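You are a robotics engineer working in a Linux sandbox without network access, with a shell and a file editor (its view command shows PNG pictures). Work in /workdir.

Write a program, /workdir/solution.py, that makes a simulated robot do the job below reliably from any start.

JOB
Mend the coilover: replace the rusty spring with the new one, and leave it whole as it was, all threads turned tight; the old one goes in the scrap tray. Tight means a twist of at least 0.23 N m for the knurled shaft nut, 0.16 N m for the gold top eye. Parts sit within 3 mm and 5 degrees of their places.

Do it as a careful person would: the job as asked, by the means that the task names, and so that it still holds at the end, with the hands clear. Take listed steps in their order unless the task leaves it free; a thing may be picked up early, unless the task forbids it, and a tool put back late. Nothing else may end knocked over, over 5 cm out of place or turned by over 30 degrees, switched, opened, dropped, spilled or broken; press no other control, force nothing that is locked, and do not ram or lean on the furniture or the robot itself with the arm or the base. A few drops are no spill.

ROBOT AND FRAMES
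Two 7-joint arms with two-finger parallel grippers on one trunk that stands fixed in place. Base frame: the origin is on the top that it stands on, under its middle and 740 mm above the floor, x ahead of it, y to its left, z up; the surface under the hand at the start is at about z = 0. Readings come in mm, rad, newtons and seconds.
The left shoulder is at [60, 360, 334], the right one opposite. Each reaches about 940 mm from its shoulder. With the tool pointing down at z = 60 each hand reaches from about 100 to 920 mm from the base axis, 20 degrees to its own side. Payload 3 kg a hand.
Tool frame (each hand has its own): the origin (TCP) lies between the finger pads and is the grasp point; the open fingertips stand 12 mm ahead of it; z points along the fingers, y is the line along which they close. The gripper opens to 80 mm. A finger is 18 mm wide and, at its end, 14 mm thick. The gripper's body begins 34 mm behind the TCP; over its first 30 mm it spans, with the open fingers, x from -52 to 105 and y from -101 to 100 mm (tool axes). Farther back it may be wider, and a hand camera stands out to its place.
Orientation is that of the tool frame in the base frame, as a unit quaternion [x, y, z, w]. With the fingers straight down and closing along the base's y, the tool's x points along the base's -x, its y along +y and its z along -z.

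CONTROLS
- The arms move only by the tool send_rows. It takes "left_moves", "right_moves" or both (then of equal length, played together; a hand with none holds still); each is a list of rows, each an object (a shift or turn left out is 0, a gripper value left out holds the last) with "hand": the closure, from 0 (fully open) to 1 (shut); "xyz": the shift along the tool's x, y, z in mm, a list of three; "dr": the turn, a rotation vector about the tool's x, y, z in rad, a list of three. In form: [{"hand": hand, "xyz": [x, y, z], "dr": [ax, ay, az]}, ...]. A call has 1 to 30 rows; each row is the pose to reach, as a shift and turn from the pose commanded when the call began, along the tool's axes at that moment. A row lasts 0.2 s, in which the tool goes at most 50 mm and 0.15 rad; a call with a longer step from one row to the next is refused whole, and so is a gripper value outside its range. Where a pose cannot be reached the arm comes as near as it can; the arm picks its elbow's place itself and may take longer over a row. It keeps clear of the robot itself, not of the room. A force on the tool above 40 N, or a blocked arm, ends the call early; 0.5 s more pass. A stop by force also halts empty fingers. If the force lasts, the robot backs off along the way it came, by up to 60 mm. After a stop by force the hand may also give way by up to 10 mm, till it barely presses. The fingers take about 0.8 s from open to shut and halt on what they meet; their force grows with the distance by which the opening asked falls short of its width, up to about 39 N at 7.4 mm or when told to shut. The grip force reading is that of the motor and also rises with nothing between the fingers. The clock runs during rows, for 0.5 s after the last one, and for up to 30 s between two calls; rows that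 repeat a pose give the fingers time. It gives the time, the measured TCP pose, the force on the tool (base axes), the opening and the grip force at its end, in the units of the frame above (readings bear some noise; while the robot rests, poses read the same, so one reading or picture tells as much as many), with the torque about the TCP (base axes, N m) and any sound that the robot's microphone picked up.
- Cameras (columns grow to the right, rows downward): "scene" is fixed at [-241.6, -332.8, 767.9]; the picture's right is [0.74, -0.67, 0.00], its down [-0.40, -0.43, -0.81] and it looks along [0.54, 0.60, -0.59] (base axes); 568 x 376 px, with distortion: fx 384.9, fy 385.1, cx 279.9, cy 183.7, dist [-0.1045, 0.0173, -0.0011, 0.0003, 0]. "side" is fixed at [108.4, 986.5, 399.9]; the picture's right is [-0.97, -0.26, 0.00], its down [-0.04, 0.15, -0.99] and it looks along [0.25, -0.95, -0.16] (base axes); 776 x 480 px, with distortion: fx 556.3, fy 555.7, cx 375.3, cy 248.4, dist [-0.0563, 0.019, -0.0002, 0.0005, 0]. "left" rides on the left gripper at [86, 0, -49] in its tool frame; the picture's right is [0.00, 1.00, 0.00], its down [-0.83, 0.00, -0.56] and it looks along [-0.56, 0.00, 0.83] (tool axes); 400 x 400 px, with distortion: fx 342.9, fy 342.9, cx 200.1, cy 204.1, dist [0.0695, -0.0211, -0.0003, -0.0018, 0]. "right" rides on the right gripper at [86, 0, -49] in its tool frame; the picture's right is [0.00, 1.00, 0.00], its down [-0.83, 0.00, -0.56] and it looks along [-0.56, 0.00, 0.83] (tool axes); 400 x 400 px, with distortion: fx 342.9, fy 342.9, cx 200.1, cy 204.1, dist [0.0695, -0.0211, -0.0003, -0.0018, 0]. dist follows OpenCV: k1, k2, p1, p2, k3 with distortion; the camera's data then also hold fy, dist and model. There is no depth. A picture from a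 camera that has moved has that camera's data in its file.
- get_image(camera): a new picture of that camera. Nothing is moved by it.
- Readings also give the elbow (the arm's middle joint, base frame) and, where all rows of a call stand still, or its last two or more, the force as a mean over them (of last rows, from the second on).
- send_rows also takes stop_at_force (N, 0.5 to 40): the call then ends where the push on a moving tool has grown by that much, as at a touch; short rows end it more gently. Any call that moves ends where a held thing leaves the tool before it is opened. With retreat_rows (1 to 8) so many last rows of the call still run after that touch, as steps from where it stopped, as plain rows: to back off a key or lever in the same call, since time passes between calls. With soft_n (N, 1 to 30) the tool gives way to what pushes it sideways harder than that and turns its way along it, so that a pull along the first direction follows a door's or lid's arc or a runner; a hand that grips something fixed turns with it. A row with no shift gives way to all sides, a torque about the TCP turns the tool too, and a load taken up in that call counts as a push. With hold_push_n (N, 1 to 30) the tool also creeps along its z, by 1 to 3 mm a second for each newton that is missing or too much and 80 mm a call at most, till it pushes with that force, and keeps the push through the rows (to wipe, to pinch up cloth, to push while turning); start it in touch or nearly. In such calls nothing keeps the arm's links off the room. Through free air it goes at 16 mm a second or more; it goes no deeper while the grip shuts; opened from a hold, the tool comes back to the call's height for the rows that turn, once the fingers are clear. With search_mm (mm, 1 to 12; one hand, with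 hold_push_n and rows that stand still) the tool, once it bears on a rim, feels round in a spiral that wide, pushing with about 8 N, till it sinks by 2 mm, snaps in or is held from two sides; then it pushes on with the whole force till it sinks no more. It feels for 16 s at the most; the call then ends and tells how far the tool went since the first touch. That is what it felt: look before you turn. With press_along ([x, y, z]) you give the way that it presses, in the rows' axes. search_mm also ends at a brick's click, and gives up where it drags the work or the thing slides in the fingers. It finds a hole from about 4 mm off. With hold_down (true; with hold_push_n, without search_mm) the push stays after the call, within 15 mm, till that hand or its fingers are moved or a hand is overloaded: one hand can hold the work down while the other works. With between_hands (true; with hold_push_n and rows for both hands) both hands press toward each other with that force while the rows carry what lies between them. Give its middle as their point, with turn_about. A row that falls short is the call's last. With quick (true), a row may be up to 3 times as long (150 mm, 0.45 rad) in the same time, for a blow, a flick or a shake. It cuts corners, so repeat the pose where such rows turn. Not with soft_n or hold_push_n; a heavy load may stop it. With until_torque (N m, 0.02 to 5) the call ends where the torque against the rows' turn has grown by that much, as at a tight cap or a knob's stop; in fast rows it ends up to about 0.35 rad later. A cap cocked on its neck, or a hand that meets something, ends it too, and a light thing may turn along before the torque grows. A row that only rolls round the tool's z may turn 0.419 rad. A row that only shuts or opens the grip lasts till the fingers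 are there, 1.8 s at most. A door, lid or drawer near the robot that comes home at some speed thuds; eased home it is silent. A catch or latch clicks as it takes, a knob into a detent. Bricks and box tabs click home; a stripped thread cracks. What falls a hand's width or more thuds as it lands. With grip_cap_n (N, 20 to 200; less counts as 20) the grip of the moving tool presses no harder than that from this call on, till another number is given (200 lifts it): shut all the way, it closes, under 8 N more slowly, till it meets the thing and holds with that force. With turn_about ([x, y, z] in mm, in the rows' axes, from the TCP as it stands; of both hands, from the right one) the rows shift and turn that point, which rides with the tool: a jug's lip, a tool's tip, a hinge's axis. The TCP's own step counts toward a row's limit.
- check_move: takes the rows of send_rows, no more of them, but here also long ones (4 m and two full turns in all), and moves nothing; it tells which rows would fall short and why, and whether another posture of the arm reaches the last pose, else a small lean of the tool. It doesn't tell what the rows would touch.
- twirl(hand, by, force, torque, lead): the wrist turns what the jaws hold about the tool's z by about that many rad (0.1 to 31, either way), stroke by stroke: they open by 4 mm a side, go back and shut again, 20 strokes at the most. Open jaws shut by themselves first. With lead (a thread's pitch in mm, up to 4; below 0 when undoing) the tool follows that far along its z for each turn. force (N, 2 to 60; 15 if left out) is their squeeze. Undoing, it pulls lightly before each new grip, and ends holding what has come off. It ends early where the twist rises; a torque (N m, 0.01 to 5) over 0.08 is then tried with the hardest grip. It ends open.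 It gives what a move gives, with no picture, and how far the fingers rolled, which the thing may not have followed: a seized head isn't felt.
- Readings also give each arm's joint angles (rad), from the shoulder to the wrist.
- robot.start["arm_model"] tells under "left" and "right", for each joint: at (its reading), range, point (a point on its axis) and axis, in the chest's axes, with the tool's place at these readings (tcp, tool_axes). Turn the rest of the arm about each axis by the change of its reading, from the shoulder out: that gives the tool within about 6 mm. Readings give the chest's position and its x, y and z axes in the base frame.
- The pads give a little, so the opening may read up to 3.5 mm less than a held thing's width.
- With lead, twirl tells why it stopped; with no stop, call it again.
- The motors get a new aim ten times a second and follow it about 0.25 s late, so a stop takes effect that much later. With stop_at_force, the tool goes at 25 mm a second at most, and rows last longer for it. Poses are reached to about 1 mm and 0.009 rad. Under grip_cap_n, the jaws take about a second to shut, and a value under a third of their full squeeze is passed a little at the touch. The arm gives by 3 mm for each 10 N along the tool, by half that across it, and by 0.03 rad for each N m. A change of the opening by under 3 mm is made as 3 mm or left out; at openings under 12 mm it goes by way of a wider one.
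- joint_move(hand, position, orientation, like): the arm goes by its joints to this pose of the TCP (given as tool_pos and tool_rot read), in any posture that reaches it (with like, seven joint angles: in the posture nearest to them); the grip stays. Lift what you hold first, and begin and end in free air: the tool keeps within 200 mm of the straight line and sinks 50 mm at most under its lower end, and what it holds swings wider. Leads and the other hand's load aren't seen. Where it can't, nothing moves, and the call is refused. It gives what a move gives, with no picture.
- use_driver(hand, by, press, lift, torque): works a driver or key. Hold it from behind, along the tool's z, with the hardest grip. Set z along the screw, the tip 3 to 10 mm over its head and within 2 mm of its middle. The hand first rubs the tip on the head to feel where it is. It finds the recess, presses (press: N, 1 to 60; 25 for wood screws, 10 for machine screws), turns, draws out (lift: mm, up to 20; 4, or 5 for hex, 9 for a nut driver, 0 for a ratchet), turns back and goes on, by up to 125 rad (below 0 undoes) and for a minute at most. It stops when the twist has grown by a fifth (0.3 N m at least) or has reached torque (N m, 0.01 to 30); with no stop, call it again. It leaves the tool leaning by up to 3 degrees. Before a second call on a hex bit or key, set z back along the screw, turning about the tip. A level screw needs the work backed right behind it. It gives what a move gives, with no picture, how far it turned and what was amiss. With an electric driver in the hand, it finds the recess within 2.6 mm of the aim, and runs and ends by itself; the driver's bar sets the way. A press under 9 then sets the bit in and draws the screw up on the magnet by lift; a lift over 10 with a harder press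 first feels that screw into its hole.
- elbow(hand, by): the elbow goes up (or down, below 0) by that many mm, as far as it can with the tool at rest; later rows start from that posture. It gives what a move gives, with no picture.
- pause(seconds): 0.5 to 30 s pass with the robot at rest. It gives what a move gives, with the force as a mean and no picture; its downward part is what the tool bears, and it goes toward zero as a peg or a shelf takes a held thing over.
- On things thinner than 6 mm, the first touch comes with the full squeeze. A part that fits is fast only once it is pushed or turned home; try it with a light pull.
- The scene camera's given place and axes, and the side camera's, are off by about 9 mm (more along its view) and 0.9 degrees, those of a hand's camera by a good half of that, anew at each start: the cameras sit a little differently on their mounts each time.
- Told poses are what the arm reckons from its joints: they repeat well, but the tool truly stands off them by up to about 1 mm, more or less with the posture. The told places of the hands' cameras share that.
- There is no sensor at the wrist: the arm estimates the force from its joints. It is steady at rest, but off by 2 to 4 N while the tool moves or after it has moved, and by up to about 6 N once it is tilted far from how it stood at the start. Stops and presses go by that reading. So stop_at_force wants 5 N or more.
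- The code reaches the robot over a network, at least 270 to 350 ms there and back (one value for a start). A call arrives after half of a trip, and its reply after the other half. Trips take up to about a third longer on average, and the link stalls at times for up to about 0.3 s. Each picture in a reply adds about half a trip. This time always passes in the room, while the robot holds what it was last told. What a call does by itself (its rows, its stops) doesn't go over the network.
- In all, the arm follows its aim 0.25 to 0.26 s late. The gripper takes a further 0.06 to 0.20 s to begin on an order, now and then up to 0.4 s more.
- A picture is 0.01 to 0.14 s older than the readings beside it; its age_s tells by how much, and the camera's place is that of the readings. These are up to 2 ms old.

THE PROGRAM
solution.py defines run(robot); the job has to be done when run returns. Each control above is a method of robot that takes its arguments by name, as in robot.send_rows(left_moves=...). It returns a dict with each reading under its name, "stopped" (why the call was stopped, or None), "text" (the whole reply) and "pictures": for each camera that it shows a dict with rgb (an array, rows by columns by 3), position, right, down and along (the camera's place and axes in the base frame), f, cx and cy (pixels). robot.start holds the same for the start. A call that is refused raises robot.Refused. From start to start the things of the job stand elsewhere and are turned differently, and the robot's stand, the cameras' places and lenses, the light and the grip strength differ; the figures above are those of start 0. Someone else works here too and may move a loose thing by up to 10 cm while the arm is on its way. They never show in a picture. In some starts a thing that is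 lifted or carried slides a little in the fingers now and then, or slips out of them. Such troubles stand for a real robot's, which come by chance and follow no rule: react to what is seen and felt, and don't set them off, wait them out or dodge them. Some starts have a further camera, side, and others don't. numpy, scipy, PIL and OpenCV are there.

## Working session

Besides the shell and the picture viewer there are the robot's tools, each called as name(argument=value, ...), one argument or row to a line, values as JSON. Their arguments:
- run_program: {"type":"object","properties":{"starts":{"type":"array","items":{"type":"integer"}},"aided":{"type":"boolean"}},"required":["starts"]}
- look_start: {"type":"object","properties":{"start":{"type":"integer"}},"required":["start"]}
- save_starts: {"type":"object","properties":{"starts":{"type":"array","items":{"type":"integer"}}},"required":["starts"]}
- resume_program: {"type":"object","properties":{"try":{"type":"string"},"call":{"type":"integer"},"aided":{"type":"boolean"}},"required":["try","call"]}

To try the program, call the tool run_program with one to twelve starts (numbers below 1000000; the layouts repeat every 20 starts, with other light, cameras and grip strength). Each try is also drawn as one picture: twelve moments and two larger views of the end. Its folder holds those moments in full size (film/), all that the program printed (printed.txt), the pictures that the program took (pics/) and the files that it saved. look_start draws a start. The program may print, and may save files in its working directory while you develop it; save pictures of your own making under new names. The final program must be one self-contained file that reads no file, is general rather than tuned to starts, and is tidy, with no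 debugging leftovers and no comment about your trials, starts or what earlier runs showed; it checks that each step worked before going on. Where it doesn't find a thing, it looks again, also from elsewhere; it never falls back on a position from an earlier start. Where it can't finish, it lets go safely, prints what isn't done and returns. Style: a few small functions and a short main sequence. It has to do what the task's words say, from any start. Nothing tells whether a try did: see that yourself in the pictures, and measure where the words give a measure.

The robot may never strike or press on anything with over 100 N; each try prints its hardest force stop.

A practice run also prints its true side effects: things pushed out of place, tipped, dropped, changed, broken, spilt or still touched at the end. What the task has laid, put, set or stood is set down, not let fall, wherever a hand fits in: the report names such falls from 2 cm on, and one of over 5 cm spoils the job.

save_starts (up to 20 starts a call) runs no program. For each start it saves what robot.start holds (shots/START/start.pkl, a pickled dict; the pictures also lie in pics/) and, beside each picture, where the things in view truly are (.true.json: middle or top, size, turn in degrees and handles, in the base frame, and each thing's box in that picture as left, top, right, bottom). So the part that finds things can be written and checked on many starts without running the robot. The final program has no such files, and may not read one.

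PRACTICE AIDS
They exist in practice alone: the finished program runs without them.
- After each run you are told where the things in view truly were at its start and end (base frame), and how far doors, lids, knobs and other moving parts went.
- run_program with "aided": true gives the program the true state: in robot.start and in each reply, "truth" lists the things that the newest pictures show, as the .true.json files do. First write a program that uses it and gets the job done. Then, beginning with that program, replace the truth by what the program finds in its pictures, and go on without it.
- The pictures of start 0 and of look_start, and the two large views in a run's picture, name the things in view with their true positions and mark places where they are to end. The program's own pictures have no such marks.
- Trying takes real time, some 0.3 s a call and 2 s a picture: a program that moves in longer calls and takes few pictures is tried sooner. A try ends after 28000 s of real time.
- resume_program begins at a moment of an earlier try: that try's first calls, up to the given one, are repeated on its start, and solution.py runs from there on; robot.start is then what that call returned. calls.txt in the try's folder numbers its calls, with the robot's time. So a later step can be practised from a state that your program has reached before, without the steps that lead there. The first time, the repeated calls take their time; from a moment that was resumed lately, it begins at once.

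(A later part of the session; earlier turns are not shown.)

View /workdir/m_scene.png

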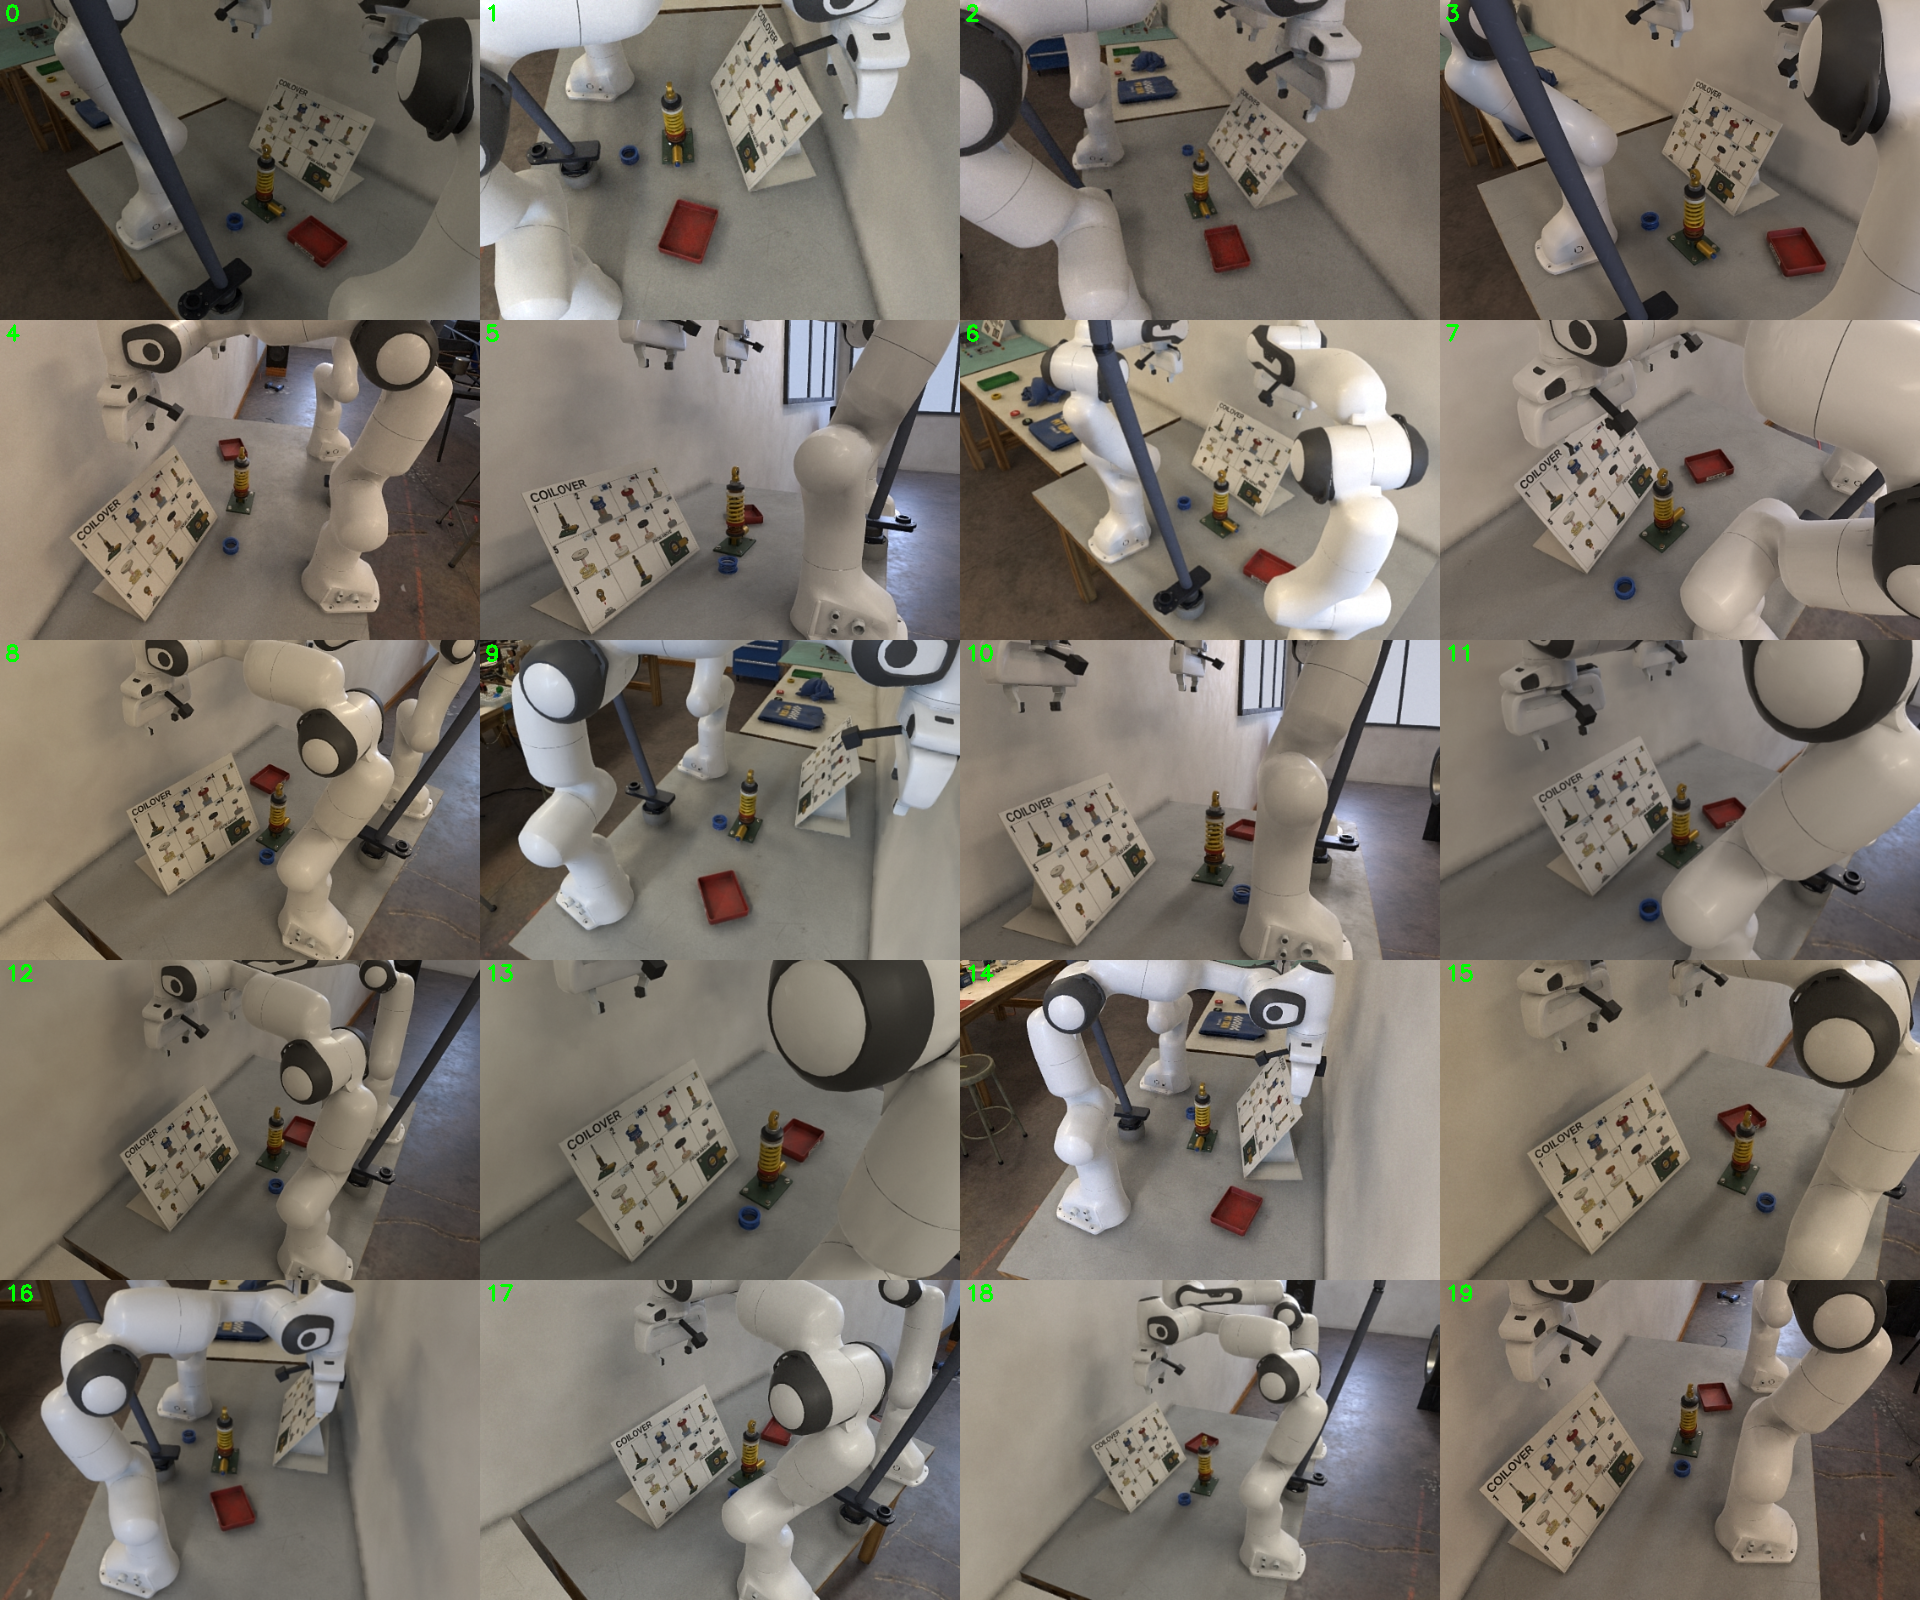

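View /workdir/z0.png

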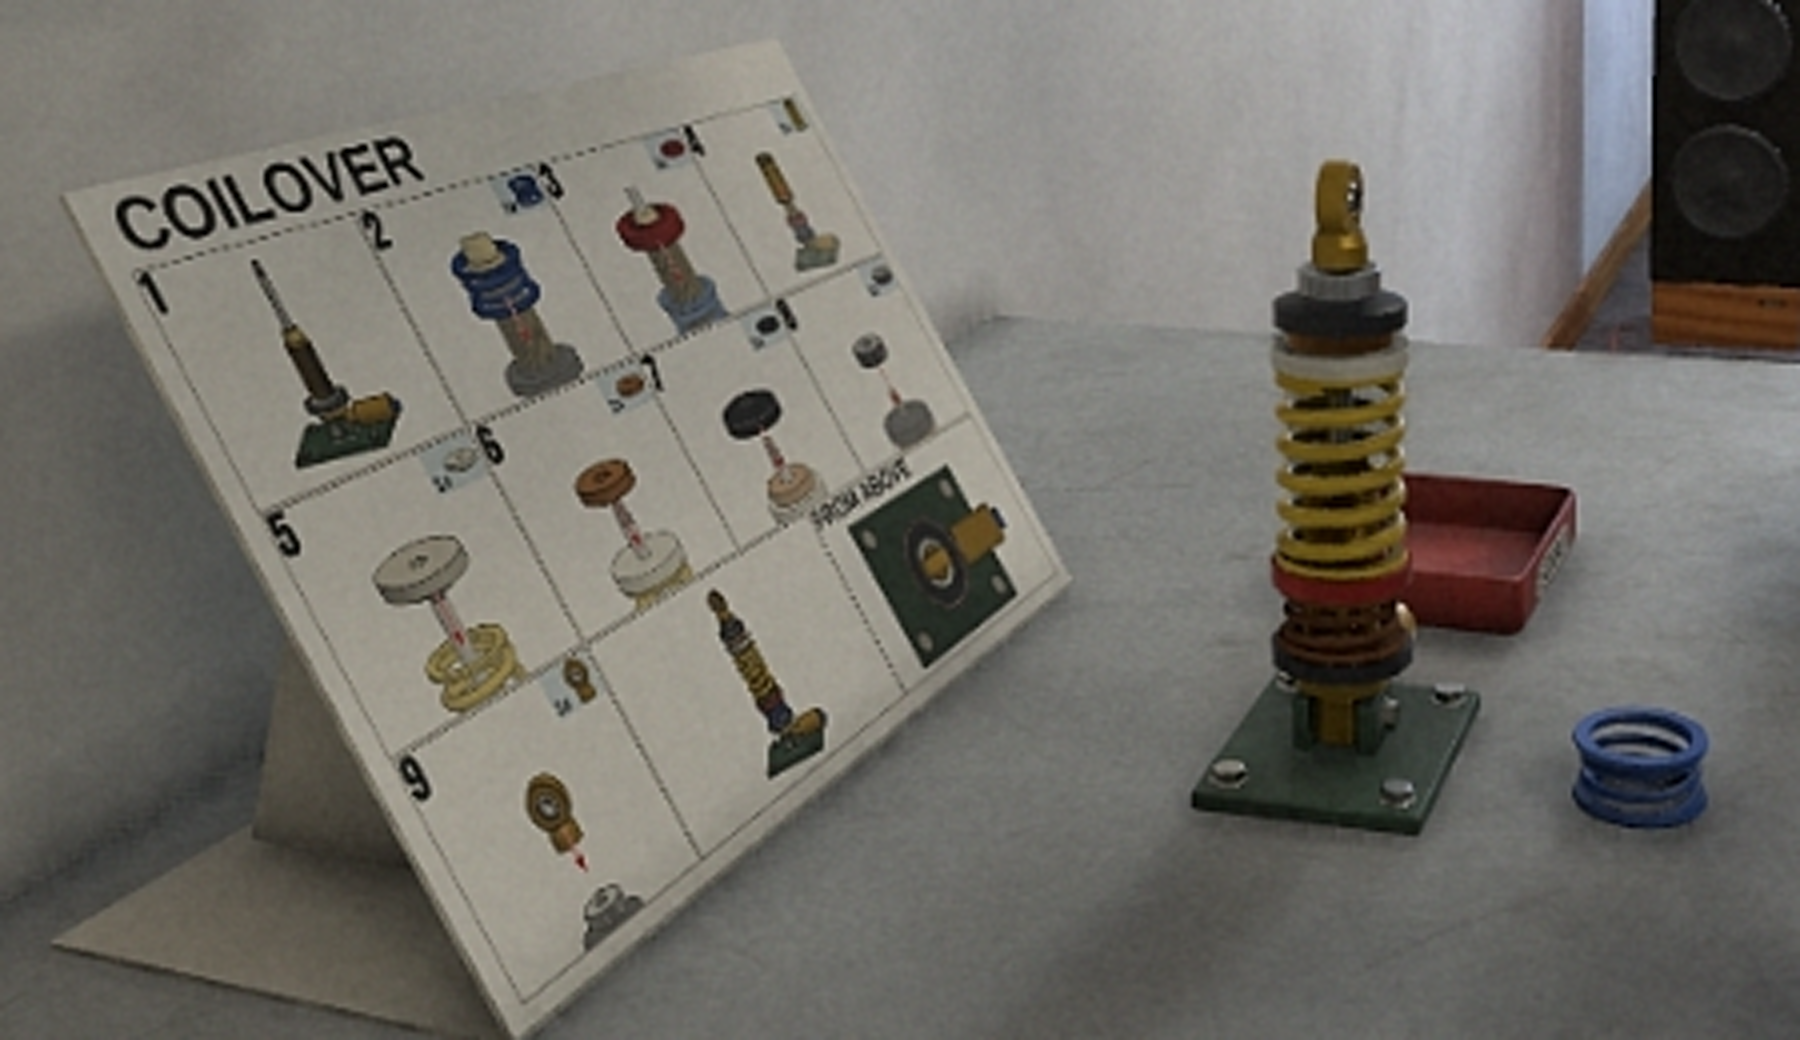

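```bash
mkdir -p /workdir/dev; cd /workdir; cat > dev/base.py <<'EOF'
import numpy as np, cv2, json, pickle, os, sys
from scipy.spatial.transform import Rotation as Rot
np.set_printoptions(precision=2, suppress=True, linewidth=200)

def tool_axes(heading, tilt=0.0):
    """heading: azimuth (rad) toward which the tool leans / the camera looks; tilt from straight down."""
    down = np.array([[-1., 0, 0], [0, 1, 0], [0, 0, -1]])
    return Rot.from_euler('z', heading).as_matrix() @ Rot.from_euler('y', -tilt).as_matrix() @ down

class Arm:
    def __init__(s, robot, name):
        s.robot, s.name, s.last = robot, name, robot.start
    @property
    def p(s): return np.array(s.last[s.name + '_tool_pos'], float)
    @property
    def R(s): return Rot.from_quat(s.last[s.name + '_tool_rot']).as_matrix()
    @property
    def q(s): return np.array(s.last[s.name + '_joint angles'])
    @property
    def F(s): return np.array(s.last[s.name + '_wrist_force'])
    @property
    def M(s): return np.array(s.last[s.name + '_moment'])
    @property
    def w(s): return s.last[s.name + '_width']
    def say(s, tag):
        print(tag, 't', s.last['clock'], 'p', s.p, 'F', s.F, 'M', s.M, 'w', s.w, 'g', s.last[s.name + '_gripper_force'], 'q', s.q, s.last['stopped'] or '')
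    def rows(s, rows, **kw):
        s.last = s.robot.send_rows(**{s.name + '_moves': rows}, **kw)
        return s.last
    def move(s, p=None, R=None, step=30., turn=0.12, hand=None, **kw):
        p = s.p if p is None else np.array(p, float)
        R = s.R if R is None else R
        d = s.R.T @ (p - s.p); r = Rot.from_matrix(s.R.T @ R).as_rotvec()
        n = int(max(1, np.ceil(np.linalg.norm(d) / step), np.ceil(np.linalg.norm(r) / turn)))
        m = min(n, 30)
        rows = [dict(xyz=list(d * (i + 1) / n), dr=list(r * (i + 1) / n)) for i in range(m)]
        if hand is not None:
            for x in rows: x['hand'] = hand
        s.rows(rows, **kw)
        if n > 30 and not s.last['stopped']: s.move(p, R, step, turn, hand, **kw)
        return s.last
    def grip(s, hand, **kw):
        return s.rows([dict(hand=hand)], **kw)
    def jmove(s, p, R, like=None):
        kw = {} if like is None else dict(like=list(map(float, like)))
        s.last = s.robot.joint_move(hand=s.name, position=list(map(float, p)), orientation=list(Rot.from_matrix(R).as_quat()), **kw)
        return s.last
    def pic(s, cam=None):
        cam = cam or s.name
        r = s.robot.get_image(camera=cam)
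        s.picreply = r
        return r['pictures'][cam]

def truth(reply):
    return {t['name']: t for t in reply.get('truth', [])}
EOF
cat > dev/e1.py <<'EOF'
def run(robot):
    print(os.getcwd(), os.listdir('.'))
    print(robot.start['truth'])
    T = truth(robot.start)
    c = np.array(T['gold top eye']['centre']); c[2] = 0
    L = Arm(robot, 'left'); Rr = Arm(robot, 'right')
    L.move(c + [0, 0, 400], tool_axes(0)); print(L.last['text']); print(L.last.keys(), list(L.last['pictures']))
    L.pic(); print(L.picreply.keys(), L.picreply['text'])
    L.move(c + [0, 0, 300], tool_axes(0)); L.say('a'); L.pic()
    L.move(c + [0, 0, 260], tool_axes(0)); L.say('a'); L.pic()
    L.pic('side'); L.pic('scene')
    L.move(c + [-80, 0, 300], tool_axes(0)); L.say('a'); L.pic()
EOF
cat dev/base.py dev/e1.py > solution.py
```

```text
(no output)
```

run_program(
  starts=[0],
  aided=true,
)

```text
start 0: the program ran to its end; ended at 10 s after 10 calls; force stops 0; side effects: none; picture: runs/002_start0/film.png
truly, at the start (base frame, mm): new spring middle [198.0, 177.0, 13.0], turned 117.0 degrees; red spring coupler middle [318.0, 170.0, 80.0], turned -90.0 degrees; yellow main spring middle [318.0, 170.0, 124.0], turned -90.0 degrees; white spring seat middle [318.0, 170.0, 166.0], turned -90.0 degrees; bronze thrust washer middle [318.0, 170.0, 176.0], turned -90.0 degrees; black top perch middle [318.0, 170.0, 186.0], turned -90.0 degrees; knurled shaft nut middle [318.0, 170.0, 197.0], turned -90.0 degrees; gold top eye middle [318.0, 170.0, 223.0], turned -90.0 degrees; rusty spring middle [318.0, 170.0, 63.0], turned -90.0 degrees; scrap top [322.0, -40.0, 4.0], turned -92.0 degrees
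truly, at the end (base frame, mm): new spring middle [198.0, 177.0, 13.0], turned 117.0 degrees; red spring coupler middle [318.0, 170.0, 80.0], turned -90.0 degrees; yellow main spring middle [318.0, 170.0, 124.0], turned -90.0 degrees; white spring seat middle [318.0, 170.0, 166.0], turned -90.0 degrees; bronze thrust washer middle [318.0, 170.0, 176.0], turned -90.0 degrees; black top perch middle [318.0, 170.0, 186.0], turned -90.0 degrees; knurled shaft nut middle [318.0, 170.0, 197.0], turned -90.0 degrees; gold top eye middle [318.0, 170.0, 223.0], turned -90.0 degrees; rusty spring middle [318.0, 170.0, 63.0], turned -90.0 degrees; scrap top [322.0, -40.0, 4.0], turned -92.0 degrees; scrap tray middle [322.0, -40.0, 14.0], turned -92.0 degrees; leaflet middle [598.0, 228.0, 133.0], turned -93.0 degrees
.0, 'tilt': 0, 'foot_top_z': [160.0, 172.0]}, {'name': 'bronze thrust washer', 'centre': [318.0, 170.0, 176.0], 'size': [42.0, 42.0, 8.0], 'yaw': -90.0, 'tilt': 0, 'foot_top_z': [172.0, 180.0]}, {'name': 'black top perch', 'centre': [318.0, 170.0, 186.0], 'size': [52.0, 52.0, 12.0], 'yaw': -90.0, 'tilt': 0, 'foot_top_z': [180.0, 192.0]}, {'name': 'knurled shaft nut', 'centre': [318.0, 170.0, 197.0], 'size': [31.0, 30.0, 10.0], 'yaw': -90.0, 'tilt': 0, 'foot_top_z': [192.0, 202.0]}, {'name': 'gold top eye', 'centre': [318.0, 170.0, 223.0], 'size': [30.0, 22.0, 39.0], 'yaw': -90.0, 'tilt': 0, 'foot_top_z': [203.0, 243.0]}, {'name': 'rusty spring', 'centre': [318.0, 170.0, 63.0], 'size': [52.0, 50.0, 27.0], 'yaw': -90.0, 'tilt': 0, 'foot_top_z': [50.0, 76.0]}, {'name': 'scrap', 'top': [322.0, -40.0, 4.0], 'size': [134.0, 104.0], 'yaw': -92.0}]
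clock: 2.9
left_tool_pos: [317.3, 170.3, 399.5]
left_tool_rot: [0.0, 1.0, 0.002, 0.001]
left_wrist_force: [-0.5, 1.8, 1.6]
left_moment: [-0.14, 0.03, 0.02]
left_width: 80.1
left_gripper_force: 0.0
left_joint angles: [0.147, -0.836, 0.379, 2.573, 0.281, 1.377, 0.351]
left_elbow: [-126.0, 356.8, 603.1]
right_tool_pos: [543.4, -34.2, 454.4]
right_tool_rot: [0.0, 1.0, 0.0, 0.0]
right_wrist_force: [0.0, -0.2, -0.1]
right_moment: [-0.01, 0.03, -0.03]
right_width: 80.1
right_gripper_force: 0.0
right_joint angles: [0.51, 0.065, 0.086, 1.674, -0.005, 1.403, 0.597]
right_elbow: [146.0, -304.1, 644.1]
left joints allow a turn about the tool's z of: [5.411, -2.269]
chest position: [-0.0, -0.0, 334.0]
chest axes: [[1.0, 0.0, 0.0], [0.0, 1.0, 0.0], [0.0, 0.0, 1.0]]
dict_keys(['stopped', 'text', 'clock', 'left_tool_pos', 'left_tool_rot', 'left_wrist_force', 'left_moment', 'left_width', 'left_gripper_force', 'left_joint angles', 'left_elbow', 'right_tool_pos', 'right_tool_rot', 'right_wrist_force', 'right_moment', 'right_width', 'right_gripper_force', 'right_joint angles', 'right_elbow', "left joints allow a turn about the tool's z of", 'chest position', 'chest axes', 'truth', 'pictures']) []
dict_keys(['stopped', 'text', 'taken', 'truth', 'pictures']) taken
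a t 4.9 p [318.9 169.6 300.7] F [ 0.5 -1.4  1.4] M [0.13 0.08 0.15] w 80.1 g 0.0 q [ 0.17 -0.77  0.45  2.78  0.34  1.1   0.34] 
a t 6.5 p [317.3 169.8 259.4] F [1.2 1.1 0.3] M [-0.27  0.14  0.05] w 80.1 g 0.0 q [ 0.17 -0.71  0.5   2.85  0.39  0.97  0.33] 
a t 9.1 p [237.9 170.7 300.7] F [0.8 0.5 1.4] M [-0.06  0.08 -0.02] w 80.1 g 0.0 q [ 0.34 -1.07  0.46  2.92  0.43  1.26  0.44]
```

```bash
cd /workdir; ls -R runs/002_start0 | head -50; cat runs/002_start0/calls.txt; head -c 400 runs/002_start0/printed.txt; cat > dev/mont.py <<'EOF'
import sys,cv2,numpy as np,os
# usage: mont.py out scale cols files...
out,scale,cols=sys.argv[1],float(sys.argv[2]),int(sys.argv[3]); fs=sys.argv[4:]
ims=[]
for f in fs:
    im=cv2.imread(f); s=scale*400/im.shape[0]
    im=cv2.resize(im,None,fx=s,fy=s,interpolation=cv2.INTER_CUBIC if s>1 else cv2.INTER_AREA)
    cv2.putText(im,'/'.join(f.split('/')[-3::2])[:-4],(3,12),0,0.42,(0,255,0),1); ims.append(im)
H=max(i.shape[0] for i in ims); W=max(i.shape[1] for i in ims)
ims=[np.pad(i,((0,H-i.shape[0]),(0,W-i.shape[1]),(0,0))) for i in ims]
while len(ims)%cols: ims.append(np.zeros_like(ims[0]))
cv2.imwrite(out,np.vstack([np.hstack(ims[r:r+cols]) for r in range(0,len(ims),cols)]))
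EOF
python3 dev/mont.py m.png 1.6 2 runs/002_start0/pics/*left.png
```

```text
runs/002_start0:
calls.txt
film
film.png
pics
printed.txt
solution.py

runs/002_start0/film:
00_0s.png
01_0s.png
02_5s.png
03_5s.png
04_5s.png
05_5s.png
06_8s.png
07_8s.png
08_8s.png
09_8s.png
10_10s.png
11_10s.png

runs/002_start0/pics:
000_left.json
000_left.png
000_right.json
000_right.png
000_scene.json
000_scene.png
000_side.json
000_side.png
002_left.json
002_left.png
004_left.json
004_left.png
007_left.json
007_left.png
008_side.json
008_side.png
009_scene.json
009_scene.png
011_left.json
011_left.png
1 2.9 s send_rows
2 3.2 s get_image
3 4.9 s send_rows
4 5.2 s get_image
5 6.5 s send_rows
6 6.8 s get_image
7 7.2 s get_image
8 7.6 s get_image
9 9.1 s send_rows
10 9.4 s get_image
/workdir/runs/002_start0 ['.link', 'solution.py', 'printed.txt', 'pics']
[{'name': 'new spring', 'centre': [198.0, 177.0, 13.0], 'size': [52.0, 50.0, 27.0], 'yaw': 117.0, 'tilt': 0, 'foot_top_z': [0.0, 26.0]}, {'name': 'red spring coupler', 'centre': [318.0, 170.0, 80.0], 'size': [56.0, 56.0, 16.0], 'yaw': -90.0, 'tilt': 0, 'foot_top_z': [72.0, 88.0]}, {'name': 'yellow main spring', 'centre': [318
```

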